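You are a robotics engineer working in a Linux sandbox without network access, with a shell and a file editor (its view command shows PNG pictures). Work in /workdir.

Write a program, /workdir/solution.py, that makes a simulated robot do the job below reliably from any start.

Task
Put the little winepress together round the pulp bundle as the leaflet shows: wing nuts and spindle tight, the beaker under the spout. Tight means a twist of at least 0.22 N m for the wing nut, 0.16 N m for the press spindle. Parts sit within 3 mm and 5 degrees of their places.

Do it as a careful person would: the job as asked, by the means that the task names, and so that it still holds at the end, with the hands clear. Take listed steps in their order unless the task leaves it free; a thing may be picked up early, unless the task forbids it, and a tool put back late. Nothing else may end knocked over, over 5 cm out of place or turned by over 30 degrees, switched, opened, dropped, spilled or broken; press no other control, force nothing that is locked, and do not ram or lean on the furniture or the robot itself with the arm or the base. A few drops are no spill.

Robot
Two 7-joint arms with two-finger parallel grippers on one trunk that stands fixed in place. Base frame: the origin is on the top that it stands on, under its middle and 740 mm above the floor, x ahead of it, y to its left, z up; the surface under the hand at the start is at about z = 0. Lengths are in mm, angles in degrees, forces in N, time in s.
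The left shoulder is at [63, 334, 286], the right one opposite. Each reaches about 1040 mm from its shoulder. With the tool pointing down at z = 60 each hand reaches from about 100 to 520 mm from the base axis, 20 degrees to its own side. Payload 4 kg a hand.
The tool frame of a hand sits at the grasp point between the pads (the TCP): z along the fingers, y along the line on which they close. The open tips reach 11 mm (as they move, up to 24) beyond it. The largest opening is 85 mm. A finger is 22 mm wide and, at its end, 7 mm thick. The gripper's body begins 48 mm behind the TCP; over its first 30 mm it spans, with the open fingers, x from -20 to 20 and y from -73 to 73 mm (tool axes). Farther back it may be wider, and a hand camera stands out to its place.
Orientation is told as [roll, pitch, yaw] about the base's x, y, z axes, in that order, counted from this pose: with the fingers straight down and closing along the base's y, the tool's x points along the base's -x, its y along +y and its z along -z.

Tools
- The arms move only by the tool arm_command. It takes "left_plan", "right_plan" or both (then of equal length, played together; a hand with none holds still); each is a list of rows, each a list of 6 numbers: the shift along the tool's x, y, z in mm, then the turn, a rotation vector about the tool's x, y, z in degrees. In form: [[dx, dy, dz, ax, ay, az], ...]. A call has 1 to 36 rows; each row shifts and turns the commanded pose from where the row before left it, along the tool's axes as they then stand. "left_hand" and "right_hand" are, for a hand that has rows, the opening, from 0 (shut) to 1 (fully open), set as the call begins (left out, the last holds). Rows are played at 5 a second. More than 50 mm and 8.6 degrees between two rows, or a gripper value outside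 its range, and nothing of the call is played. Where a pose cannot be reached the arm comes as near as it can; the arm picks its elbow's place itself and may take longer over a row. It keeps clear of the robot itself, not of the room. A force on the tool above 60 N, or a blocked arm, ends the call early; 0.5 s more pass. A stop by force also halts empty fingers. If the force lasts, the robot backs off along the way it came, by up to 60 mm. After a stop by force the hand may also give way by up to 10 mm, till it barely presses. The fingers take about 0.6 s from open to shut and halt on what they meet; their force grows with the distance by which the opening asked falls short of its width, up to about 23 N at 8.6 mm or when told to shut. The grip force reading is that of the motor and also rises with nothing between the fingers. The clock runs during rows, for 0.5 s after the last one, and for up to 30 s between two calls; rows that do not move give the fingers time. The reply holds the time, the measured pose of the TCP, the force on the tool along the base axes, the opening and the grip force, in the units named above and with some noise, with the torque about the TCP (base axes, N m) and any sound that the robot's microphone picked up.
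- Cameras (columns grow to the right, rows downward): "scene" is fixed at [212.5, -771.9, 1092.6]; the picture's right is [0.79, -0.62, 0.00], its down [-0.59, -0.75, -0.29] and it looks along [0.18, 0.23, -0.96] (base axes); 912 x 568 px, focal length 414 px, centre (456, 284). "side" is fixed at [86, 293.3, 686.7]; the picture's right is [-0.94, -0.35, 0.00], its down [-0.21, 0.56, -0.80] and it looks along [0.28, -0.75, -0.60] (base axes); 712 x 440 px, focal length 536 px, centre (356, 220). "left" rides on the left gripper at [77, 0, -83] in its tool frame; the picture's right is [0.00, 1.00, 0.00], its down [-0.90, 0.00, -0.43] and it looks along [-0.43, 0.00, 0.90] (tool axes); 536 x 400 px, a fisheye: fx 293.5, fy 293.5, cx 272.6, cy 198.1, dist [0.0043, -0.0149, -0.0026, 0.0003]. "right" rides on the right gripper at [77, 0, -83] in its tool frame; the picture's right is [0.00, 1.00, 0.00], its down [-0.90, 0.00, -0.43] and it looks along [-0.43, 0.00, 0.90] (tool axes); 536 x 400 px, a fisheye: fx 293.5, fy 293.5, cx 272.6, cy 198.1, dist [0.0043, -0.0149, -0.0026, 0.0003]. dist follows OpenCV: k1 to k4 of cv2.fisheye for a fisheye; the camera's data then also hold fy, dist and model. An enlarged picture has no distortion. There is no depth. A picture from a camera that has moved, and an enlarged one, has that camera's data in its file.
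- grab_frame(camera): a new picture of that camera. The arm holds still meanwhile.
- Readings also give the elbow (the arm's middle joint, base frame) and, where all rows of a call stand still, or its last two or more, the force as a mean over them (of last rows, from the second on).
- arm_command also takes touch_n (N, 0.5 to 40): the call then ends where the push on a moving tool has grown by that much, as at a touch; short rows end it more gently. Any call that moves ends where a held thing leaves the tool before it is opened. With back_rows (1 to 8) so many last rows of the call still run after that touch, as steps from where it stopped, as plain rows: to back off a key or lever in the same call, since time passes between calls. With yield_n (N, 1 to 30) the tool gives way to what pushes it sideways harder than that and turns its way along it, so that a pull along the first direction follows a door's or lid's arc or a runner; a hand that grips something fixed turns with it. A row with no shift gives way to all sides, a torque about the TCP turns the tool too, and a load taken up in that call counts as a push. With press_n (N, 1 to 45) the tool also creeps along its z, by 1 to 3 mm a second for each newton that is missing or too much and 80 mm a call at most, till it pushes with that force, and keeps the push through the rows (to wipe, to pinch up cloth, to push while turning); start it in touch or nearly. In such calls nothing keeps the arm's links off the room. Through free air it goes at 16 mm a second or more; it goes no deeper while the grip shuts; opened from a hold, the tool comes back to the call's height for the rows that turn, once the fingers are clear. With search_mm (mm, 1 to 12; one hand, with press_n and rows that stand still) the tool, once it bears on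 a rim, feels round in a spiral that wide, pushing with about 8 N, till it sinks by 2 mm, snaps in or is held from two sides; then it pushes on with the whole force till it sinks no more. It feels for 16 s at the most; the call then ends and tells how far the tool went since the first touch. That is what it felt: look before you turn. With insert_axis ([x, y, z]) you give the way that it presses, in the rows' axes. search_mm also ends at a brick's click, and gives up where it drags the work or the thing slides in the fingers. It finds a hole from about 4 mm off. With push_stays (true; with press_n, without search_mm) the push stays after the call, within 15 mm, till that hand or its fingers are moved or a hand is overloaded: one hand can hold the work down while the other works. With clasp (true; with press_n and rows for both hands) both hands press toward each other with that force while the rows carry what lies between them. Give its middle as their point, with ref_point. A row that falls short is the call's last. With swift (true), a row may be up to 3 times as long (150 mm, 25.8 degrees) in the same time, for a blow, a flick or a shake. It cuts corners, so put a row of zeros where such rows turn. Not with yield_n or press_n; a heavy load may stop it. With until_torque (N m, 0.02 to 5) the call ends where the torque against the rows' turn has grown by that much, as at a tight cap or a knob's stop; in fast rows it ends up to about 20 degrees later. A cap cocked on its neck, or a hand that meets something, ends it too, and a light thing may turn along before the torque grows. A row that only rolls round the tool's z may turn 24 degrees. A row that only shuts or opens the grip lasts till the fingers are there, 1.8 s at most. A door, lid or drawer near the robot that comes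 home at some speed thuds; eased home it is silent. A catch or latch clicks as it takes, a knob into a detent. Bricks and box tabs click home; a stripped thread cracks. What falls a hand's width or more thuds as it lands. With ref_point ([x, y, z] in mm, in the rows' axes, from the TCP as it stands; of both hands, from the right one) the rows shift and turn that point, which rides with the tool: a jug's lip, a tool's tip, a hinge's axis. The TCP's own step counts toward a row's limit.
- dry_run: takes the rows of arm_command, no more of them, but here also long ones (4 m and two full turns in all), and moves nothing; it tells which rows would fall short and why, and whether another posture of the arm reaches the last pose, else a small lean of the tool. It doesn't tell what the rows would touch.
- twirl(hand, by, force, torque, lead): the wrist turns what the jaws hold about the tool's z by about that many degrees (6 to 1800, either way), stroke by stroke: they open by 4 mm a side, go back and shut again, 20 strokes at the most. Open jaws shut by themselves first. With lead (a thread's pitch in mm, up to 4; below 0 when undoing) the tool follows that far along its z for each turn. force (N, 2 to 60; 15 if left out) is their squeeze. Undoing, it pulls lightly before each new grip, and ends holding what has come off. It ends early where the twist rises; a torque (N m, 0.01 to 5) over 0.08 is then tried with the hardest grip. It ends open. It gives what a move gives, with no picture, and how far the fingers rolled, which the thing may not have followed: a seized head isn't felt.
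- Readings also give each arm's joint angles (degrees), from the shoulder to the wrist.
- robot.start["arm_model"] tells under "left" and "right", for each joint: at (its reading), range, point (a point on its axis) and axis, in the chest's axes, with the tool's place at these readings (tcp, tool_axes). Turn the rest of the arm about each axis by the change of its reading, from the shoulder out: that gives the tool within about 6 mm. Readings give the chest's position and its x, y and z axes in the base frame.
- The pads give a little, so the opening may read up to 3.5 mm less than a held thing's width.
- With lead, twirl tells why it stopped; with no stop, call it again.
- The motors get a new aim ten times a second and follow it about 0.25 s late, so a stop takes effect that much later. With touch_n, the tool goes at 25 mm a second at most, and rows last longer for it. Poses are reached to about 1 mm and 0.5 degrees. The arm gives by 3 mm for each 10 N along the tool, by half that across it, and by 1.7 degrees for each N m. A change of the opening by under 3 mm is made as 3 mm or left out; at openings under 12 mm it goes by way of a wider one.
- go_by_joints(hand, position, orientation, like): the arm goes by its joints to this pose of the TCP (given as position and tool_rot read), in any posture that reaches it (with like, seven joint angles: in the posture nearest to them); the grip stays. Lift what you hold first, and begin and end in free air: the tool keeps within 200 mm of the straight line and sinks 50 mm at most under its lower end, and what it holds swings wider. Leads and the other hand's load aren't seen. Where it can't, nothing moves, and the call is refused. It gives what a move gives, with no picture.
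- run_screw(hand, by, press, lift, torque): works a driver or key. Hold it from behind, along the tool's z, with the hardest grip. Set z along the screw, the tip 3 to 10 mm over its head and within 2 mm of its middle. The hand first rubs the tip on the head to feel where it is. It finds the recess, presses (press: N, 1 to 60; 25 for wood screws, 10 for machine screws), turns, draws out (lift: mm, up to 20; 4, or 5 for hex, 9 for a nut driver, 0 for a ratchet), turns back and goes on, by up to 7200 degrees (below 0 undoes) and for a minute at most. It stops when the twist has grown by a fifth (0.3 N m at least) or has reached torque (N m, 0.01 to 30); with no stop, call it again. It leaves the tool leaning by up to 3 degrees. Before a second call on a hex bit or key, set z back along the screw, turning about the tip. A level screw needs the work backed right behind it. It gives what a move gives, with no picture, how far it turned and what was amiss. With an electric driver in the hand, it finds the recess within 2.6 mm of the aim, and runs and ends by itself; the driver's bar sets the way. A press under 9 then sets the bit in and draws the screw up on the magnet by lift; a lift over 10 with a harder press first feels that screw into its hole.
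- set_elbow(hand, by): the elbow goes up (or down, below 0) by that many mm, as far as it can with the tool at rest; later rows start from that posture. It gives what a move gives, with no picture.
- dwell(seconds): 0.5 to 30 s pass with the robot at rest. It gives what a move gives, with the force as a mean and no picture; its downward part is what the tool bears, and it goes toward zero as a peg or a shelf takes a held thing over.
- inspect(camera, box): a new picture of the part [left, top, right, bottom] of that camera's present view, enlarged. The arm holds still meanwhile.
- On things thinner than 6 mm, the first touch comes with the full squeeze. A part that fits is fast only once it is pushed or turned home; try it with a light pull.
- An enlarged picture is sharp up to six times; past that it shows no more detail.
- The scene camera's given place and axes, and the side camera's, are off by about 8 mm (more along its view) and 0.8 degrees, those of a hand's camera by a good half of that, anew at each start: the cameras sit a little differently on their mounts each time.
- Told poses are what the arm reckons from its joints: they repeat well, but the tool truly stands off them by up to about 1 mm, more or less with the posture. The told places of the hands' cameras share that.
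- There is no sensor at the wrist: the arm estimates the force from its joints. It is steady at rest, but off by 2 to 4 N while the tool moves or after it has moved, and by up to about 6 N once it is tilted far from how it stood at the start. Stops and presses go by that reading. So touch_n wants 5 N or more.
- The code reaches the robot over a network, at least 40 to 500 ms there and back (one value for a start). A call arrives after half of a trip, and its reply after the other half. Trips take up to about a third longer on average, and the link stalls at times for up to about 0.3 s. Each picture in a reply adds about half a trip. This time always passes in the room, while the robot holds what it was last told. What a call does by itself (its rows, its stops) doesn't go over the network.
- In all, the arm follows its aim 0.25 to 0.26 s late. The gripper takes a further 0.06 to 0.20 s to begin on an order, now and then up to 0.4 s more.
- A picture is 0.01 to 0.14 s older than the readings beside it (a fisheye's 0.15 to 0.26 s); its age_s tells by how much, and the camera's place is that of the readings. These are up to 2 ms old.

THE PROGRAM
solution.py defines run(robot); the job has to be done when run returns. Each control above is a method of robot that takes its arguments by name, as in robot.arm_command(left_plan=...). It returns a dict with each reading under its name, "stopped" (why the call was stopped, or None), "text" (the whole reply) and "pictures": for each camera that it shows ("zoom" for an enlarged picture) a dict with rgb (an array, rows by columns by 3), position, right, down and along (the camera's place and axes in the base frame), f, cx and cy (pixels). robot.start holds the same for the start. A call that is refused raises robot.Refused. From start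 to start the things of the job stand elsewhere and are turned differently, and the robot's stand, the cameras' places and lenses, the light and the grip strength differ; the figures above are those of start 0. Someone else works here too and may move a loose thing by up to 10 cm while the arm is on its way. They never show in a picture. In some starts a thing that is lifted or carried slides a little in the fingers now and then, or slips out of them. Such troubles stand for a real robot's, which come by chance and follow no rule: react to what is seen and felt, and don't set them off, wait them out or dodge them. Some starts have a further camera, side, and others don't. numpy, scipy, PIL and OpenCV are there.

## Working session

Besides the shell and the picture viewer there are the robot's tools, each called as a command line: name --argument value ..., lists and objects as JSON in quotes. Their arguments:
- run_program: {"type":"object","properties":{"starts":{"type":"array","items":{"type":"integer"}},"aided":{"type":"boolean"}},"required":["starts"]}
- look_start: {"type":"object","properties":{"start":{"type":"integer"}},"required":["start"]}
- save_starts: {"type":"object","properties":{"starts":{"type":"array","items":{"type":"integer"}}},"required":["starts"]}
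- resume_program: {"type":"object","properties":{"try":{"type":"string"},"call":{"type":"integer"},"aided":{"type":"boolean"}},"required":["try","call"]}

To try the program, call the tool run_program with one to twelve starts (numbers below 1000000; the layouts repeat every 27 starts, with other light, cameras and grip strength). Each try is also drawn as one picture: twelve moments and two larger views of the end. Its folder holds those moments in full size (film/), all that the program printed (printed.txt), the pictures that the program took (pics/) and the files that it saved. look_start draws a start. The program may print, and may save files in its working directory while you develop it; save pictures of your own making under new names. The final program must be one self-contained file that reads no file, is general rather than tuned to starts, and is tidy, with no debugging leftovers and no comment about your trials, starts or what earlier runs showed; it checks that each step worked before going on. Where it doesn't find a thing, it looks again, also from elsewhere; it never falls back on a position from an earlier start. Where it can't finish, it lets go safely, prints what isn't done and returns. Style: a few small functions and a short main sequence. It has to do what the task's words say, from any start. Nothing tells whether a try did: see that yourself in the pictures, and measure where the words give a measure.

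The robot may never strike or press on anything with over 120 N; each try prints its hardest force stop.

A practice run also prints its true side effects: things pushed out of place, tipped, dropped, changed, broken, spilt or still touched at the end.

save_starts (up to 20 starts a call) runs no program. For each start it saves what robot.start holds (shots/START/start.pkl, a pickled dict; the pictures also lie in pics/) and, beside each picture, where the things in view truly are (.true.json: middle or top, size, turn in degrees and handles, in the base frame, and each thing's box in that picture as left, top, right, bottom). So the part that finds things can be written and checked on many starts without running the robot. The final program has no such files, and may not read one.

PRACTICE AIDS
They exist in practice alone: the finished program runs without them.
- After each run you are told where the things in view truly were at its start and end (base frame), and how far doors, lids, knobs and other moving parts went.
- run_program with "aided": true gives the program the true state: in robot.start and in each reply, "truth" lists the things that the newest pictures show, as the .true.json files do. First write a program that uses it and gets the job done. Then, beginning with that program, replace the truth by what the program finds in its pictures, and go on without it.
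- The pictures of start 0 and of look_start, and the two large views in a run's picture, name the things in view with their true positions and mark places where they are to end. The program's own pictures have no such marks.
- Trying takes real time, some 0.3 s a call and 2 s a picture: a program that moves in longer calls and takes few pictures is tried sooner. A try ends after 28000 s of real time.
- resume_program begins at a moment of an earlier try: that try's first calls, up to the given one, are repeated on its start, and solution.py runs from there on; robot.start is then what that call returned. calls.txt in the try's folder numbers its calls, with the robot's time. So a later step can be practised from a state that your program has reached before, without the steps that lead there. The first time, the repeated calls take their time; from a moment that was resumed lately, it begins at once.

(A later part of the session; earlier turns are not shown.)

run_program --starts '[94,95,96,97,98,99,100,101,102,103,104,107]'

```text
start 94: the program ran to its end; ended at 1417 s after 661 calls; force stops 0; side effects: none; picture: runs/035_start94/film.png
truly, at the start (base frame, mm): winepress base middle [412.0, -395.0, 101.0], turned -90.0 degrees; oak stave middle [153.0, -142.0, 52.0], turned -93.0 degrees; oak stave middle [150.0, -194.0, 52.0], turned -93.0 degrees; oak stave middle [147.0, -246.0, 52.0], turned -93.0 degrees; oak stave middle [201.0, -145.0, 52.0], turned -93.0 degrees; oak stave middle [198.0, -197.0, 52.0], turned -93.0 degrees; oak stave middle [195.0, -249.0, 52.0], turned -93.0 degrees; oak stave middle [249.0, -148.0, 52.0], turned -93.0 degrees; oak stave middle [246.0, -200.0, 52.0], turned -93.0 degrees; oak stave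 middle [243.0, -252.0, 52.0], turned -93.0 degrees; tied pulp bundle middle [134.0, -632.0, 32.0], turned 38.0 degrees; steel hoop middle [387.0, -106.0, 10.0], turned -104.0 degrees; wooden follower middle [225.0, -828.0, 22.0], turned -78.0 degrees; crossbeam middle [433.0, -744.0, 9.0], turned -90.0 degrees; juice beaker middle [180.0, -401.0, 19.0], turned -148.0 degrees; wing nut middle [137.0, -535.0, 10.0], turned 179.0 degrees
truly, at the end (base frame, mm): winepress base middle [412.0, -395.0, 101.0], turned -90.0 degrees; oak stave middle [409.0, -343.0, 105.0], turned -150.0 degrees; oak stave middle [485.0, -356.0, 105.0], turned 130.0 degrees; oak stave middle [449.0, -336.0, 105.0], turned 171.0 degrees; oak stave middle [383.0, -374.0, 105.0], turned -110.0 degrees; oak stave middle [409.0, -447.0, 105.0], turned 150.0 degrees; oak stave middle [449.0, -453.0, 105.0], turned -170.0 degrees; oak stave middle [498.0, -395.0, 105.0], turned 90.0 degrees; oak stave middle [383.0, -416.0, 105.0], turned 110.0 degrees; oak stave middle [484.0, -433.0, 105.0], turned -130.0 degrees; tied pulp bundle middle [439.0, -396.0, 106.0], turned 48.0 degrees; steel hoop middle [438.0, -395.0, 146.0], turned 75.0 degrees; wooden follower middle [439.0, -395.0, 136.0], turned -77.0 degrees; crossbeam middle [439.0, -396.0, 181.0], turned -90.0 degrees; juice beaker middle [323.0, -395.0, 23.0], turned 125.0 degrees; wing nut middle [439.0, -520.0, 201.0], turned 133.0 degrees
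The winepress is together.

start 95: the program ran to its end; ended at 1049 s after 572 calls; force stops 0; side effects: none; picture: runs/035_start95/film.png
truly, at the start (base frame, mm): winepress base middle [225.0, -90.0, 101.0], turned -170.0 degrees; oak stave middle [188.0, 248.0, 52.0], turned -97.0 degrees; oak stave middle [182.0, 196.0, 52.0], turned -97.0 degrees; oak stave middle [175.0, 145.0, 52.0], turned -97.0 degrees; oak stave middle [236.0, 242.0, 52.0], turned -97.0 degrees; oak stave middle [229.0, 190.0, 52.0], turned -97.0 degrees; oak stave middle [223.0, 139.0, 52.0], turned -97.0 degrees; oak stave middle [283.0, 236.0, 52.0], turned -97.0 degrees; oak stave middle [277.0, 185.0, 52.0], turned -97.0 degrees; oak stave middle [271.0, 133.0, 52.0], turned -97.0 degrees; tied pulp bundle middle [306.0, -355.0, 34.0], turned -94.0 degrees; steel hoop middle [423.0, 239.0, 10.0], turned 70.0 degrees; wooden follower middle [265.0, -515.0, 22.0], turned -85.0 degrees; crossbeam middle [607.0, -299.0, 9.0], turned 0.0 degrees; juice beaker middle [127.0, -503.0, 19.0], turned 58.0 degrees; wing nut middle [484.0, -64.0, 10.0], turned -4.0 degrees
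truly, at the end (base frame, mm): winepress base middle [224.0, -90.0, 101.0], turned -170.0 degrees; oak stave middle [199.0, -168.0, 105.0], turned 150.0 degrees; oak stave middle [239.0, -175.0, 105.0], turned -170.0 degrees; oak stave middle [173.0, -95.0, 105.0], turned -110.0 degrees; oak stave middle [288.0, -117.0, 105.0], turned -90.0 degrees; oak stave middle [240.0, -58.0, 105.0], turned 170.0 degrees; oak stave middle [274.0, -155.0, 105.0], turned -130.0 degrees; oak stave middle [173.0, -136.0, 105.0], turned -70.0 degrees; oak stave middle [275.0, -78.0, 105.0], turned -50.0 degrees; oak stave middle [199.0, -65.0, 105.0], turned -150.0 degrees; tied pulp bundle middle [228.0, -117.0, 106.0], turned -83.0 degrees; steel hoop middle [229.0, -116.0, 146.0], turned 36.0 degrees; wooden follower middle [229.0, -116.0, 136.0], turned -60.0 degrees; crossbeam middle [230.0, -116.0, 181.0], turned 10.0 degrees; juice beaker middle [209.0, -3.0, 23.0], turned -171.0 degrees; wing nut middle [106.0, -138.0, 201.0], turned -152.0 degrees
The winepress is together.

start 96: the program ran to its end; ended at 627 s after 373 calls; force stops 3, the hardest at 72 N; side effects: none; picture: runs/035_start96/film.png
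truly, at the start (base frame, mm): winepress base middle [385.0, -522.0, 101.0], turned -89.0 degrees; oak stave middle [223.0, -169.0, 52.0], turned -102.0 degrees; oak stave middle [212.0, -220.0, 52.0], turned -102.0 degrees; oak stave middle [202.0, -271.0, 52.0], turned -102.0 degrees; oak stave middle [270.0, -179.0, 52.0], turned -102.0 degrees; oak stave middle [259.0, -230.0, 52.0], turned -102.0 degrees; oak stave middle [249.0, -281.0, 52.0], turned -102.0 degrees; oak stave middle [317.0, -189.0, 52.0], turned -102.0 degrees; oak stave middle [306.0, -240.0, 52.0], turned -102.0 degrees; oak stave middle [296.0, -291.0, 52.0], turned -102.0 degrees; tied pulp bundle middle [330.0, -746.0, 32.0], turned -63.0 degrees; steel hoop middle [454.0, -256.0, 10.0], turned 14.0 degrees; wooden follower middle [226.0, -910.0, 22.0], turned 61.0 degrees; crossbeam middle [436.0, -840.0, 9.0], turned -87.0 degrees; juice beaker middle [169.0, -425.0, 19.0], turned -151.0 degrees; wing nut middle [525.0, -752.0, 10.0], turned -41.0 degrees
truly, at the end (base frame, mm): winepress base middle [272.0, -270.0, 101.0], turned -10.0 degrees; oak stave middle [35.0, -103.0, 52.0], turned -103.0 degrees; oak stave middle [34.0, -156.0, 52.0], turned -103.0 degrees; oak stave middle [287.0, -302.0, 105.0], turned -170.0 degrees; oak stave middle [82.0, -114.0, 52.0], turned -103.0 degrees; oak stave middle [75.0, -166.0, 52.0], turned -103.0 degrees; oak stave middle [63.0, -217.0, 52.0], turned -103.0 degrees; oak stave middle [129.0, -126.0, 52.0], turned -103.0 degrees; oak stave middle [117.0, -176.0, 52.0], turned -103.0 degrees; oak stave middle [105.0, -227.0, 52.0], turned -103.0 degrees; tied pulp bundle middle [276.0, -242.0, 106.0], turned -75.0 degrees; steel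 hoop middle [420.0, -113.0, 10.0], turned -25.0 degrees; wooden follower middle [226.0, -910.0, 22.0], turned 61.0 degrees; crossbeam middle [436.0, -840.0, 9.0], turned -87.0 degrees; juice beaker middle [169.0, -425.0, 19.0], turned -151.0 degrees; wing nut middle [525.0, -752.0, 10.0], turned -41.0 degrees
Stopped: dev cap on searches. Not done: staves, hoop, follower, crossbeam, wing nuts, tightening the wing nuts, spindle, tightening the spindle, beaker

start 97: the program ran to its end; ended at 1323 s after 654 calls; force stops 0; side effects: none; picture: runs/035_start97/film.png
truly, at the start (base frame, mm): winepress base middle [354.0, -290.0, 101.0], turned -89.0 degrees; oak stave middle [130.0, 1.0, 52.0], turned -77.0 degrees; oak stave middle [141.0, -49.0, 52.0], turned -77.0 degrees; oak stave middle [153.0, -100.0, 52.0], turned -77.0 degrees; oak stave middle [176.0, 12.0, 52.0], turned -77.0 degrees; oak stave middle [188.0, -39.0, 52.0], turned -77.0 degrees; oak stave middle [200.0, -89.0, 52.0], turned -77.0 degrees; oak stave middle [223.0, 23.0, 52.0], turned -77.0 degrees; oak stave middle [235.0, -28.0, 52.0], turned -77.0 degrees; oak stave middle [247.0, -78.0, 52.0], turned -77.0 degrees; tied pulp bundle middle [203.0, -590.0, 31.0], turned 10.0 degrees; steel hoop middle [450.0, 75.0, 10.0], turned 6.0 degrees; wooden follower middle [200.0, -750.0, 22.0], turned -38.0 degrees; crossbeam middle [445.0, -625.0, 9.0], turned -90.0 degrees; juice beaker middle [163.0, -344.0, 19.0], turned -151.0 degrees; wing nut middle [510.0, -546.0, 10.0], turned -124.0 degrees
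truly, at the end (base frame, mm): winepress base middle [353.0, -290.0, 101.0], turned -89.0 degrees; oak stave middle [325.0, -311.0, 105.0], turned 111.0 degrees; oak stave middle [427.0, -327.0, 105.0], turned -129.0 degrees; oak stave middle [350.0, -239.0, 105.0], turned -149.0 degrees; oak stave middle [392.0, -348.0, 105.0], turned -169.0 degrees; oak stave middle [426.0, -251.0, 105.0], turned 131.0 degrees; oak stave middle [352.0, -342.0, 105.0], turned 151.0 degrees; oak stave middle [390.0, -230.0, 105.0], turned 171.0 degrees; oak stave middle [440.0, -289.0, 105.0], turned 91.0 degrees; oak stave middle [325.0, -270.0, 105.0], turned -109.0 degrees; tied pulp bundle middle [380.0, -290.0, 106.0], turned -36.0 degrees; steel hoop middle [382.0, -290.0, 146.0], turned 21.0 degrees; wooden follower middle [382.0, -290.0, 136.0], turned -36.0 degrees; crossbeam middle [381.0, -289.0, 181.0], turned 91.0 degrees; juice beaker middle [265.0, -293.0, 23.0], turned 12.0 degrees; wing nut middle [378.0, -165.0, 201.0], turned 1.0 degrees
The winepress is together.

start 98: the program ran to its end; ended at 1870 s after 739 calls; force stops 0; side effects: none; picture: runs/035_start98/film.png
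truly, at the start (base frame, mm): winepress base middle [345.0, -449.0, 101.0], turned -94.0 degrees; oak stave middle [132.0, -148.0, 52.0], turned -77.0 degrees; oak stave middle [144.0, -199.0, 52.0], turned -77.0 degrees; oak stave middle [155.0, -250.0, 52.0], turned -77.0 degrees; oak stave middle [179.0, -138.0, 52.0], turned -77.0 degrees; oak stave middle [190.0, -188.0, 52.0], turned -77.0 degrees; oak stave middle [202.0, -239.0, 52.0], turned -77.0 degrees; oak stave middle [225.0, -127.0, 52.0], turned -77.0 degrees; oak stave middle [237.0, -177.0, 52.0], turned -77.0 degrees; oak stave middle [249.0, -228.0, 52.0], turned -77.0 degrees; tied pulp bundle middle [96.0, -503.0, 28.0], turned 131.0 degrees; steel hoop middle [404.0, -149.0, 10.0], turned -97.0 degrees; wooden follower middle [42.0, -675.0, 22.0], turned -123.0 degrees; crossbeam middle [598.0, -714.0, 9.0], turned 99.0 degrees; juice beaker middle [122.0, -871.0, 19.0], turned 160.0 degrees; wing nut middle [494.0, -677.0, 10.0], turned 116.0 degrees
truly, at the end (base frame, mm): winepress base middle [327.0, -511.0, 101.0], turned -87.0 degrees; oak stave middle [127.0, -146.0, 52.0], turned -72.0 degrees; oak stave middle [361.0, -450.0, 105.0], turned 173.0 degrees; oak stave middle [327.0, -562.0, 105.0], turned 153.0 degrees; oak stave middle [173.0, -131.0, 52.0], turned -72.0 degrees; oak stave middle [188.0, -179.0, 52.0], turned -71.0 degrees; oak stave middle [413.0, -506.0, 105.0], turned -87.0 degrees; oak stave middle [219.0, -116.0, 52.0], turned -72.0 degrees; oak stave middle [235.0, -165.0, 52.0], turned -72.0 degrees; oak stave middle [245.0, -216.0, 52.0], turned -72.0 degrees; tied pulp bundle middle [352.0, -509.0, 106.0], turned 154.0 degrees; steel hoop middle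 [404.0, -149.0, 10.0], turned -97.0 degrees; wooden follower middle [42.0, -675.0, 22.0], turned -123.0 degrees; crossbeam middle [598.0, -714.0, 9.0], turned 99.0 degrees; juice beaker middle [122.0, -871.0, 19.0], turned 160.0 degrees; wing nut middle [494.0, -677.0, 10.0], turned 116.0 degrees
Stopped: the stave does not go into its place. Not done: staves, hoop, follower, crossbeam, wing nuts, tightening the wing nuts, spindle, tightening the spindle, beaker

start 99: the program ran to its end; ended at 270 s after 191 calls; force stops 0; side effects: none; picture: runs/035_start99/film.png
truly, at the start (base frame, mm): winepress base middle [375.0, -521.0, 101.0], turned -100.0 degrees; oak stave middle [168.0, -197.0, 52.0], turned -89.0 degrees; oak stave middle [169.0, -249.0, 52.0], turned -89.0 degrees; oak stave middle [170.0, -301.0, 52.0], turned -89.0 degrees; oak stave middle [216.0, -196.0, 52.0], turned -89.0 degrees; oak stave middle [217.0, -248.0, 52.0], turned -89.0 degrees; oak stave middle [218.0, -300.0, 52.0], turned -89.0 degrees; oak stave middle [264.0, -195.0, 52.0], turned -89.0 degrees; oak stave middle [265.0, -247.0, 52.0], turned -89.0 degrees; oak stave middle [266.0, -299.0, 52.0], turned -89.0 degrees; tied pulp bundle middle [250.0, -762.0, 34.0], turned -91.0 degrees; steel hoop middle [439.0, -237.0, 10.0], turned -169.0 degrees; wooden follower middle [85.0, -860.0, 22.0], turned -107.0 degrees; crossbeam middle [515.0, -727.0, 9.0], turned -5.0 degrees; juice beaker middle [140.0, -465.0, 19.0], turned 129.0 degrees; wing nut middle [165.0, -562.0, 10.0], turned -47.0 degrees
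truly, at the end (base frame, mm): winepress base middle [382.0, -520.0, 101.0], turned -97.0 degrees; oak stave middle [168.0, -197.0, 52.0], turned -89.0 degrees; oak stave middle [169.0, -249.0, 52.0], turned -89.0 degrees; oak stave middle [170.0, -301.0, 52.0], turned -89.0 degrees; oak stave middle [216.0, -196.0, 52.0], turned -89.0 degrees; oak stave middle [217.0, -248.0, 52.0], turned -89.0 degrees; oak stave middle [218.0, -300.0, 52.0], turned -89.0 degrees; oak stave middle [264.0, -195.0, 52.0], turned -89.0 degrees; oak stave middle [265.0, -247.0, 52.0], turned -89.0 degrees; oak stave middle [266.0, -299.0, 52.0], turned -89.0 degrees; tied pulp bundle middle [241.0, -382.0, 29.0], turned -118.0 degrees; steel hoop middle [439.0, -237.0, 10.0], turned -169.0 degrees; wooden follower middle [85.0, -860.0, 22.0], turned -107.0 degrees; crossbeam middle [515.0, -727.0, 9.0], turned -5.0 degrees; juice beaker middle [140.0, -465.0, 19.0], turned 129.0 degrees; wing nut middle [165.0, -562.0, 10.0], turned -47.0 degrees
Stopped: the fingers missed the bundle. Not done: bundle, staves, hoop, follower, crossbeam, wing nuts, tightening the wing nuts, spindle, tightening the spindle, beaker

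start 100: the program ran to its end; ended at 1343 s after 641 calls; force stops 0; side effects: none; picture: runs/035_start100/film.png
truly, at the start (base frame, mm): winepress base middle [366.0, -514.0, 101.0], turned -89.0 degrees; oak stave middle [192.0, -171.0, 52.0], turned -107.0 degrees; oak stave middle [177.0, -220.0, 52.0], turned -107.0 degrees; oak stave middle [161.0, -270.0, 52.0], turned -107.0 degrees; oak stave middle [238.0, -185.0, 52.0], turned -107.0 degrees; oak stave middle [223.0, -235.0, 52.0], turned -107.0 degrees; oak stave middle [207.0, -284.0, 52.0], turned -107.0 degrees; oak stave middle [284.0, -200.0, 52.0], turned -107.0 degrees; oak stave middle [268.0, -249.0, 52.0], turned -107.0 degrees; oak stave middle [253.0, -299.0, 52.0], turned -107.0 degrees; tied pulp bundle middle [111.0, -526.0, 28.0], turned -140.0 degrees; steel hoop middle [438.0, -201.0, 10.0], turned -11.0 degrees; wooden follower middle [257.0, -902.0, 22.0], turned -91.0 degrees; crossbeam middle [440.0, -836.0, 9.0], turned -92.0 degrees; juice beaker middle [173.0, -663.0, 19.0], turned 96.0 degrees; wing nut middle [96.0, -843.0, 10.0], turned 19.0 degrees
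truly, at the end (base frame, mm): winepress base middle [366.0, -514.0, 101.0], turned -89.0 degrees; oak stave middle [362.0, -463.0, 105.0], turned -149.0 degrees; oak stave middle [404.0, -573.0, 105.0], turned -169.0 degrees; oak stave middle [402.0, -455.0, 105.0], turned 171.0 degrees; oak stave middle [337.0, -495.0, 105.0], turned 70.0 degrees; oak stave middle [364.0, -566.0, 105.0], turned 151.0 degrees; oak stave middle [438.0, -476.0, 105.0], turned 130.0 degrees; oak stave middle [439.0, -552.0, 105.0], turned 51.0 degrees; oak stave middle [337.0, -535.0, 105.0], turned 111.0 degrees; oak stave middle [452.0, -514.0, 105.0], turned 91.0 degrees; tied pulp bundle middle [393.0, -514.0, 106.0], turned -110.0 degrees; steel hoop middle [393.0, -514.0, 146.0], turned -99.0 degrees; wooden follower middle [393.0, -515.0, 136.0], turned -76.0 degrees; crossbeam middle [393.0, -515.0, 181.0], turned -90.0 degrees; juice beaker middle [277.0, -515.0, 23.0], turned -38.0 degrees; wing nut middle [394.0, -639.0, 201.0], turned -71.0 degrees
The winepress is together.

start 101: the program ran to its end; ended at 1310 s after 647 calls; force stops 0; side effects: none; picture: runs/035_start101/film.png
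truly, at the start (base frame, mm): winepress base middle [376.0, -526.0, 101.0], turned -84.0 degrees; oak stave middle [166.0, -178.0, 52.0], turned -65.0 degrees; oak stave middle [188.0, -226.0, 52.0], turned -65.0 degrees; oak stave middle [210.0, -273.0, 52.0], turned -65.0 degrees; oak stave middle [210.0, -158.0, 52.0], turned -65.0 degrees; oak stave middle [231.0, -206.0, 52.0], turned -65.0 degrees; oak stave middle [253.0, -253.0, 52.0], turned -65.0 degrees; oak stave middle [253.0, -138.0, 52.0], turned -65.0 degrees; oak stave middle [275.0, -186.0, 52.0], turned -65.0 degrees; oak stave middle [297.0, -233.0, 52.0], turned -65.0 degrees; tied pulp bundle middle [303.0, -768.0, 33.0], turned 42.0 degrees; steel hoop middle [446.0, -210.0, 10.0], turned -161.0 degrees; wooden follower middle [169.0, -922.0, 22.0], turned -2.0 degrees; crossbeam middle [547.0, -736.0, 9.0], turned -6.0 degrees; juice beaker middle [124.0, -445.0, 19.0], turned -143.0 degrees; wing nut middle [525.0, -930.0, 10.0], turned 5.0 degrees
truly, at the end (base frame, mm): winepress base middle [375.0, -526.0, 101.0], turned -84.0 degrees; oak stave middle [444.0, -480.0, 105.0], turned 136.0 degrees; oak stave middle [407.0, -464.0, 105.0], turned 176.0 degrees; oak stave middle [345.0, -509.0, 105.0], turned -104.0 degrees; oak stave middle [349.0, -549.0, 105.0], turned 115.0 degrees; oak stave middle [379.0, -578.0, 105.0], turned 156.0 degrees; oak stave middle [419.0, -580.0, 105.0], turned 16.0 degrees; oak stave middle [452.0, -556.0, 105.0], turned 56.0 degrees; oak stave middle [461.0, -516.0, 105.0], turned 96.0 degrees; oak stave middle [367.0, -475.0, 105.0], turned 37.0 degrees; tied pulp bundle middle [401.0, -523.0, 106.0], turned -41.0 degrees; steel hoop middle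 [402.0, -523.0, 146.0], turned 100.0 degrees; wooden follower middle [402.0, -524.0, 136.0], turned 18.0 degrees; crossbeam middle [403.0, -524.0, 181.0], turned -84.0 degrees; juice beaker middle [286.0, -536.0, 23.0], turned 119.0 degrees; wing nut middle [389.0, -399.0, 201.0], turned -31.0 degrees
The winepress is together.

start 102: the program ran to its end; ended at 1137 s after 598 calls; force stops 0; side effects: none; picture: runs/035_start102/film.png
truly, at the start (base frame, mm): winepress base middle [344.0, -498.0, 101.0], turned -88.0 degrees; oak stave middle [169.0, -196.0, 52.0], turned -75.0 degrees; oak stave middle [182.0, -246.0, 52.0], turned -75.0 degrees; oak stave middle [196.0, -297.0, 52.0], turned -75.0 degrees; oak stave middle [215.0, -184.0, 52.0], turned -75.0 degrees; oak stave middle [228.0, -234.0, 52.0], turned -75.0 degrees; oak stave middle [242.0, -284.0, 52.0], turned -75.0 degrees; oak stave middle [261.0, -171.0, 52.0], turned -75.0 degrees; oak stave middle [275.0, -221.0, 52.0], turned -75.0 degrees; oak stave middle [288.0, -271.0, 52.0], turned -75.0 degrees; tied pulp bundle middle [104.0, -758.0, 28.0], turned -165.0 degrees; steel hoop middle [454.0, -253.0, 10.0], turned 11.0 degrees; wooden follower middle [135.0, -929.0, 22.0], turned 73.0 degrees; crossbeam middle [452.0, -835.0, 9.0], turned -83.0 degrees; juice beaker middle [114.0, -444.0, 19.0], turned 67.0 degrees; wing nut middle [160.0, -642.0, 10.0], turned 104.0 degrees
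truly, at the end (base frame, mm): winepress base middle [343.0, -498.0, 101.0], turned -88.0 degrees; oak stave middle [414.0, -457.0, 105.0], turned 133.0 degrees; oak stave middle [378.0, -438.0, 105.0], turned 172.0 degrees; oak stave middle [314.0, -479.0, 105.0], turned -107.0 degrees; oak stave middle [343.0, -550.0, 105.0], turned 153.0 degrees; oak stave middle [429.0, -495.0, 105.0], turned 93.0 degrees; oak stave middle [383.0, -555.0, 105.0], turned 12.0 degrees; oak stave middle [417.0, -533.0, 105.0], turned -128.0 degrees; oak stave middle [338.0, -447.0, 105.0], turned 33.0 degrees; oak stave middle [315.0, -520.0, 105.0], turned -67.0 degrees; tied pulp bundle middle [370.0, -497.0, 106.0], turned 123.0 degrees; steel hoop middle [370.0, -496.0, 146.0], turned -87.0 degrees; wooden follower middle [370.0, -496.0, 136.0], turned 92.0 degrees; crossbeam middle [369.0, -498.0, 181.0], turned -88.0 degrees; juice beaker middle [256.0, -501.0, 23.0], turned 11.0 degrees; wing nut middle [375.0, -622.0, 201.0], turned -70.0 degrees
The winepress is together.

start 103: the program ran to its end; ended at 55 s after 39 calls; force stops 0; side effects: none; picture: runs/035_start103/film.png
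truly, at the start (base frame, mm): winepress base middle [307.0, -520.0, 101.0], turned -92.0 degrees; oak stave middle [149.0, -178.0, 52.0], turned -94.0 degrees; oak stave middle [146.0, -230.0, 52.0], turned -94.0 degrees; oak stave middle [143.0, -282.0, 52.0], turned -94.0 degrees; oak stave middle [197.0, -181.0, 52.0], turned -94.0 degrees; oak stave middle [194.0, -233.0, 52.0], turned -94.0 degrees; oak stave middle [191.0, -285.0, 52.0], turned -94.0 degrees; oak stave middle [245.0, -184.0, 52.0], turned -94.0 degrees; oak stave middle [242.0, -236.0, 52.0], turned -94.0 degrees; oak stave middle [238.0, -288.0, 52.0], turned -94.0 degrees; tied pulp bundle middle [238.0, -748.0, 34.0], turned -77.0 degrees; steel hoop middle [393.0, -227.0, 10.0], turned -74.0 degrees; wooden follower middle [220.0, -910.0, 22.0], turned 52.0 degrees; crossbeam middle [463.0, -829.0, 9.0], turned -94.0 degrees; juice beaker middle [551.0, -634.0, 19.0], turned 18.0 degrees; wing nut middle [97.0, -645.0, 10.0], turned -2.0 degrees
truly, at the end (base frame, mm): winepress base middle [307.0, -520.0, 101.0], turned -92.0 degrees; oak stave middle [149.0, -178.0, 52.0], turned -94.0 degrees; oak stave middle [146.0, -230.0, 52.0], turned -94.0 degrees; oak stave middle [143.0, -282.0, 52.0], turned -94.0 degrees; oak stave middle [197.0, -181.0, 52.0], turned -94.0 degrees; oak stave middle [194.0, -233.0, 52.0], turned -94.0 degrees; oak stave middle [191.0, -285.0, 52.0], turned -94.0 degrees; oak stave middle [245.0, -184.0, 52.0], turned -94.0 degrees; oak stave middle [242.0, -236.0, 52.0], turned -94.0 degrees; oak stave middle [238.0, -288.0, 52.0], turned -94.0 degrees; tied pulp bundle middle [238.0, -748.0, 34.0], turned -77.0 degrees; steel hoop middle [393.0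, -227.0, 10.0], turned -74.0 degrees; wooden follower middle [220.0, -910.0, 22.0], turned 52.0 degrees; crossbeam middle [463.0, -829.0, 9.0], turned -94.0 degrees; juice beaker middle [551.0, -634.0, 19.0], turned 18.0 degrees; wing nut middle [97.0, -645.0, 10.0], turned -2.0 degrees
Stopped: the pictures do not show the base clearly. Not done: finding the parts, bundle, staves, hoop, follower, crossbeam, wing nuts, tightening the wing nuts, spindle, tightening the spindle, beaker

start 104: the program ran to its end; ended at 1281 s after 678 calls; force stops 0; side effects: none; picture: runs/035_start104/film.png
truly, at the start (base frame, mm): winepress base middle [342.0, -486.0, 101.0], turned -91.0 degrees; oak stave middle [192.0, -192.0, 52.0], turned -83.0 degrees; oak stave middle [199.0, -243.0, 52.0], turned -83.0 degrees; oak stave middle [205.0, -295.0, 52.0], turned -83.0 degrees; oak stave middle [240.0, -185.0, 52.0], turned -83.0 degrees; oak stave middle [246.0, -237.0, 52.0], turned -83.0 degrees; oak stave middle [253.0, -288.0, 52.0], turned -83.0 degrees; oak stave middle [287.0, -179.0, 52.0], turned -83.0 degrees; oak stave middle [294.0, -231.0, 52.0], turned -83.0 degrees; oak stave middle [301.0, -282.0, 52.0], turned -83.0 degrees; tied pulp bundle middle [117.0, -679.0, 28.0], turned 148.0 degrees; steel hoop middle [420.0, -175.0, 10.0], turned -1.0 degrees; wooden follower middle [226.0, -909.0, 22.0], turned -120.0 degrees; crossbeam middle [467.0, -819.0, 9.0], turned -95.0 degrees; juice beaker middle [133.0, -519.0, 19.0], turned -9.0 degrees; wing nut middle [568.0, -678.0, 10.0], turned -103.0 degrees
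truly, at the end (base frame, mm): winepress base middle [342.0, -485.0, 101.0], turned -91.0 degrees; oak stave middle [378.0, -544.0, 105.0], turned -171.0 degrees; oak stave middle [415.0, -448.0, 105.0], turned 129.0 degrees; oak stave middle [380.0, -427.0, 105.0], turned 169.0 degrees; oak stave middle [313.0, -505.0, 105.0], turned 109.0 degrees; oak stave middle [338.0, -537.0, 105.0], turned 149.0 degrees; oak stave middle [313.0, -465.0, 105.0], turned 69.0 degrees; oak stave middle [414.0, -524.0, 105.0], turned 49.0 degrees; oak stave middle [428.0, -487.0, 105.0], turned 89.0 degrees; oak stave middle [340.0, -434.0, 105.0], turned 29.0 degrees; tied pulp bundle middle [369.0, -485.0, 106.0], turned 87.0 degrees; steel hoop middle [369.0, -485.0, 146.0], turned -76.0 degrees; wooden follower middle [370.0, -485.0, 136.0], turned -121.0 degrees; crossbeam middle [369.0, -487.0, 181.0], turned -90.0 degrees; juice beaker middle [133.0, -519.0, 19.0], turned -9.0 degrees; wing nut middle [370.0, -361.0, 201.0], turned -32.0 degrees
Stopped: the spindle is not to be seen. Not done: spindle, tightening the spindle, beaker

start 107: the program ran to its end; ended at 809 s after 496 calls; force stops 0; side effects: none; picture: runs/035_start107/film.png
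truly, at the start (base frame, mm): winepress base middle [305.0, -86.0, 101.0], turned -1.0 degrees; oak stave middle [128.0, 205.0, 52.0], turned -79.0 degrees; oak stave middle [138.0, 154.0, 52.0], turned -79.0 degrees; oak stave middle [148.0, 103.0, 52.0], turned -79.0 degrees; oak stave middle [175.0, 214.0, 52.0], turned -79.0 degrees; oak stave middle [185.0, 163.0, 52.0], turned -79.0 degrees; oak stave middle [195.0, 112.0, 52.0], turned -79.0 degrees; oak stave middle [222.0, 223.0, 52.0], turned -79.0 degrees; oak stave middle [232.0, 172.0, 52.0], turned -79.0 degrees; oak stave middle [242.0, 121.0, 52.0], turned -79.0 degrees; tied pulp bundle middle [257.0, -313.0, 33.0], turned 98.0 degrees; steel hoop middle [407.0, 147.0, 10.0], turned -160.0 degrees; wooden follower middle [167.0, -510.0, 22.0], turned -66.0 degrees; crossbeam middle [635.0, -414.0, 9.0], turned -85.0 degrees; juice beaker middle [137.0, -255.0, 19.0], turned -20.0 degrees; wing nut middle [386.0, -299.0, 10.0], turned 103.0 degrees
truly, at the end (base frame, mm): winepress base middle [302.0, -96.0, 101.0], turned -7.0 degrees; oak stave middle [365.0, -66.0, 105.0], turned -87.0 degrees; oak stave middle [249.0, -51.0, 105.0], turned -106.0 degrees; oak stave middle [273.0, -19.0, 105.0], turned -147.0 degrees; oak stave middle [349.0, -28.0, 105.0], turned 133.0 degrees; oak stave middle [313.0, -10.0, 105.0], turned 173.0 degrees; oak stave middle [319.0, -127.0, 105.0], turned -167.0 degrees; oak stave middle [251.0, -92.0, 105.0], turned -67.0 degrees; oak stave middle [279.0, -122.0, 105.0], turned 153.0 degrees; oak stave middle [353.0, -104.0, 105.0], turned -127.0 degrees; tied pulp bundle middle [305.0, -69.0, 106.0], turned 111.0 degrees; steel hoop middle [307.0, -69.0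, 146.0], turned -73.0 degrees; wooden follower middle [307.0, -68.0, 136.0], turned 8.0 degrees; crossbeam middle [307.0, -69.0, 168.0], turned 19.0 degrees; juice beaker middle [137.0, -255.0, 19.0], turned -20.0 degrees; wing nut middle [386.0, -299.0, 10.0], turned 103.0 degrees
Stopped: the beam sits badly. Not done: crossbeam, wing nuts, tightening the wing nuts, spindle, tightening the spindle, beaker
```

```bash
cd /workdir; python3 an.py 035 96 98 99 104 107 | cut -c1-900; grep -v "^   t" runs/035_start103/log.txt | cut -c1-120 | tail -22
```

```text
035_start104 
  bundle0@103: L0.29 L0.3 H0.28 H0.24 put-0.8 L0.26 off [-0.2 1.1 0. ] 1.0 0.8
  hoop0@475: L0.6 L0.6 H0.54 H0.51 put-6.2 L0.59 off [0.7 1.1 0. ] 0.1 0.1
  nut0@723: stop L0.52 L0.53 H0.47 <it found no way there; nothing moved@565> H0.49 put0.0 stop L0.55 L0.55 H0.48 <it found no way there; nothing moved@595> H0.5 put-0.4 stop L0.53 L0.54 H0.51 H0.49 put4.4 stop L0.38 L0.47 H0.47 <it found no way there; nothing moved@651> H0.47 put0.6 stop L0.47 L0.47 H0.47 H0.51 put-0.3 L0.51 L0.51 H0.49 H0.46 put-1.4 L0.47 off [0.1 -0. 0. ] -0.4 0.3
  nut1@843: stop L0.49 L0.47 H0.44 <it found no way there; nothing moved@746> H0.45 put-0.1 stop L0.4 L0.45 H0.45 <it found no way there; nothing moved@775> H0.46 put-0.5 stop L0.45 L0.45 H0.45 H0.5 put-0.9 L0.54 L0.51 H0.5 H0.44 put-0.5 L0.48 off [0.8 0.2 -0. ] -0.9 0.4
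  END: stop L0.35 L0.38 H0.45 H0.46 put4.7 L0.25 L0.22 SEARCH <UP the spindle is not to be seen@1263>
035_start107 
  bundle0@109: L0.26 L0.27 H0.29 H0.26 put-0.3 L0.28 off [-0.9 -1.1 0. ] 1.2 1.1
  stave6@340: L0.5 L0.48 H0.48 H0.38 P0.17[-0.9, 1.3, 0.2] put1.3 L0.46 off [0. -0.3 0. ] 1.5 0.4
  hoop0@440: L0.55 L0.56 H0.47 H0.54 put-3.1 L0.56 off [0.8 0.5 0. ] 0.1 0.3
  END: L0.67 L0.68 <the fingers missed the beam@492> L0.19 SEARCH found[664 -344 -1 0 0 95] L0.68 L0.68 H0.68 H0.59 P0.34[1.9, -8.2, 2.2] put-5.2 L0.59 off [7.5 3.6 0. ] -12.3 1.0 <the beam sits badly@563> L0.59 L0.6 H0.59 H0.59 put-5.8 L0.58 off [7.6 3.3 0. ] -12.2 0.9 <the beam sits badly@589> L0.55 L0.56 H0.55 H0.55 put-4.8 L0.48 off [9.3 3.8 0. ] -10.5 1.8 <the beam sits badly@617> L0.53 L0.57 H0.55 H0.54 put-5.7 L0.58 off [4.9 2.2 0. ] -13.6 0.6 <the beam sits badly@646> L0.59 L0.59 H0.6 H0.58 put-5.2 L0.58 off [7.2 3.3 0. ] -12.4 0.9 <the beam sits badly@674> L0.52 L0.52 H0.55 H0.56 [-3.7 -0.0 6.1 0.4 -11.8 -0.4] P0.33[1.2, 16.9, -2.2] put-5.9 L0.55 off [7.7 3.2 0. ] -12.2 0.8 <the beam sits 
035_start96 
  bundle0@209: L0.29 L0.29 H0.27 H0.15 [13.4 0.5 3.7 6.0 42.2 -1.8] <the bundle has slid in the fingers@85> H0.21 [-9.4 -0.3 -3.2 -1.0 -9.5 -0.1] put9.0 L0.27 L0.3 H0.23 H0.2 [3.4 -0.5 4.5 0.5 17.0 0.2] P0.32[-6.9, -7.8, 3.1] put6.0 L0.16 <the bundle sits badly@124> L0.2 L0.25 L0.26 {left the tool; the commanded pose is now the measu} SEARCH found[380 -504 77 0 -1 154] <the bundle has slipped out@155> L0.25 L0.28 H0.27 H0.24 put3.6 L0.22 off [-5.9 3.3 -0. ] 1.0 2.0 NUDGE L0.23 off [-6.7 3.6 0. ] 2.0 1.7 L0.24 off [-0.5 -0.8 0. ] 0.8 1.6 L0.23 off [0.5 -1.4 0. ] 0.1 0.8
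  stave0@340: <stopped in row 12 (right hand): the force on the tool passed@212> <stopped in row 7 (right hand): the force on the tool passed @214> {60 N (the readings are from after the stop); the} <stopped in row 8 (right hand): the force on the tool passed @222> L0.23 SEARCH found[72 -164 0 0 0 76] L0.54 L0.54 H0.55 H0.53 [-5.0 0.6 5.9 0.6 -17.8 0.7] P0.02[11.6, -6.7, -1.3] P0.02[-9.3, -5.3, 4.0] SEARCH found[277 -244 1 0 0 -10] <the press does not show where it stood@292> H0.49 put-6.1 L0.42 L0.52 H0.57 H0.55 put-0.8 L0.41 off [0.4 0.4 0. ] -0.1 0.4
  END: L0.2 SEARCH found[71 -168 0 0 0 77] SEARCH found[150 -118 0 2 -1 78] L0.27 SEARCH found[153 -110 0 3 1 77] stop SEARCH found[33 -154 3 2 -1 81] <the stave cannot be gripped where it lies@471> L0.2 SEARCH found[72 -168 0 0 0 77] SEARCH found[34 -155 4 2 -1 82] stop SEARCH found[33 -155 3 2 -1 83] <the stave cannot be gripped where it lies@586> L0.15 <UP dev cap on searches@620>
035_start98 
  bundle0@120: L0.29 L0.29 H0.28 H0.31 put0.9 L0.29 off [-2.1 0.9 0. ] 0.9 0.4 NUDGE L0.28 off [-1.6 0.9 0. ] 0.2 1.3 L0.27 off [0.3 0.6 0. ] 0.1 1.2 L0.28 off [-0.2 0.2 -0. ] 1.0 1.1
  stave1@403: L0.54 L0.57 H0.56 H0.61 P0.03[9.2, -4.1, 2.0] P0.03[5.0, -3.6, 3.6] SEARCH found[351 -576 2 0 0 143] <the press does not show where it stood@204> H0.37 [-6.5 0.4 0.3 -1.3 7.8 0.0] put27.7 FEEL() put20.2 H0.36 [-16.6 -0.7 -0.6 -0.2 -12.8 0.4] put33.7 FEEL() put29.8 H0.33 [4.1 1.5 7.2 -1.3 -5.5 -0.6] put3.9 L0.53 L0.58 L0.58 H0.62 H0.58 put93.4 FEEL() H0.57 put93.9 FEEL() <the stave does not go into its place@347> H0.63 put-0.5 L0.67 L0.67 H0.61 H0.6 put-0.3 L0.55 P0.25[-0.2, -0.2, -0.4] off [0. 0. 0.] -0.5 0.2
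  stave2@970: L0.64 L0.66 H0.61 H0.55 P0.06[16.4, -14.3, 1.0] P0.07[-15.3, -5.1, -1.0] SEARCH found[352 -510 0 0 0 -87] <the press does not show where it stood@449> H0.39 put0.6 L0.64 L0.65 H0.58 H0.56 P0.24[-1.7, 0.8, 0.1] put93.4 FEEL() H0.59 P0.24[-0.1, 0.2, 0.0] put93.3 FEEL() <the stave does not go into its place@545> H0.42 put-0.2 L0.61 L0.64 H0.56 H0.56 P0.24[0.1, -0.1, -0.0] put93.4 FEEL() H0.57 P0.25[0.0, 0.1, 0.0] put93.2 FEEL() <the stave does not go into its place@630> H0.37 put0.2 L0.66 L0.66 H0.53 H0.56 P0.25[-0.5, 0.1, 0.0] put93.4 FEEL() H0.57 P0.24[0.6, -0.3, -0.1] put93.1 FEEL() <the stave
  END: L0.5 L0.5 H0.56 H0.58 P0.22[-0.7, -0.5, 0.3] put93.2 FEEL() H0.58 P0.22[0.1, -0.1, 0.1] put93.7 FEEL() <the stave does not go into its place@1043> H0.48 put0.1 L0.59 L0.59 H0.55 H0.56 P0.25[-0.1, -0.0, -0.1] put93.7 FEEL() H0.56 P0.25[-0.0, -0.6, -0.3] put93.7 FEEL() <the stave does not go into its place@1127> H0.4 put12.8 FEEL(it sank and bears agai) put-1.4 L0.49 L0.51 H0.52 H0.57 P0.21[0.2, 0.7, 0.3] put93.3 FEEL() H0.6 P0.21[-0.4, -0.6, -0.1] put93.6 FEEL() <the stave does not go into its place@1221> H0.48 put0.1 L0.49 L0.49 H0.54 H0.5 P0.25[0.7, 0.1, -0.1] put93.6 FEEL() H0.46 put93.6 FEEL() <the stave does not go into its place@1307> H0.53 put-0.8 L0.51 L0.49 H0.53 H0.5 P0.24[0.2, -0.3
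035_start99 
  END: L0.32 L0.34 H0.28 H0.2 [13.0 -0.2 5.2 7.8 31.2 -6.1] P0.4[-7.5, -1.4, 1.8] put-0.6 L0.24 off [9.6 -3.9 0. ] 0.2 2.9 NUDGE L0.28 off [10.3 -4.2 0. ] 0.0 2.2 NUDGE L0.28 off [10.7 -3.8 0. ] 0.2 1.9 NUDGE L0.27 off [10.8 -3.7 0. ] 0.4 1.9 <the bundle sits badly@131> L0.25 L0.26 <the fingers missed the bundle@147> L0.25 L0.26 <the fingers missed the bundle@161> L0.22 L0.22 <the fingers missed the bundle@177> L0.23 L0.24 <the fingers missed the bundle@192> L0.24 L0.23 <the fingers missed the bundle@207> L0.21 L0.24 <the fingers missed the bundle@222> L0.22 L0.23 <the fingers missed the bundle@238> L0.21 L0.22 <the fingers missed the bundle@253> L0.25 L0.25 <the fingers missed the bundle@267> <UP 
  candidate base [ 369.1 -908.6    8.3    0.4    0.8  -10.2] 0.05 0.0
  candidate base [ 538.  -696.4   -1.3   -0.2    0.1  166.5] 0.04 0.0
found base [ 338.4 -528.6  -13.1   -0.2   -0.1  -25.7]
  candidate leaflet [ 549.5 -301.4   -0.5   -0.2   -0.2    5.2] 0.35 0.27
found leaflet [ 549.5 -301.4   -0.5   -0.2   -0.2    5.2]
  travel [ 308.4 -528.3  330.    -0.    10.    -0.5] cost 21 21 top 400.0
  travel [ 323.2 -554.4  190.     0.    10.    59.5] cost 10 10 top 330.0
  travel [ 353.2 -554.7  330.     0.    10.   119.5] cost 10 10 top 330.0
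  travel [ 368.4 -528.8  190.     0.    10.   179.5] cost 10 10 top 330.0
  travel [ 353.7 -502.7  330.     0.    10.  -120.5] cost 10 10 top 330.0
calibration fit 0.28 
     -> fit001
calibration fit 0.29 
     -> fit002
calibration fit 0.28 
     -> fit003
calibration fit 0.29 
     -> fit004
calibration fit 0.33 
     -> fit005
GAVE UP the pictures do not show the base clearly
  travel [ 414.8 -466.2  400.     0.    15.    69. ] cost 23 23 top 400.0
```

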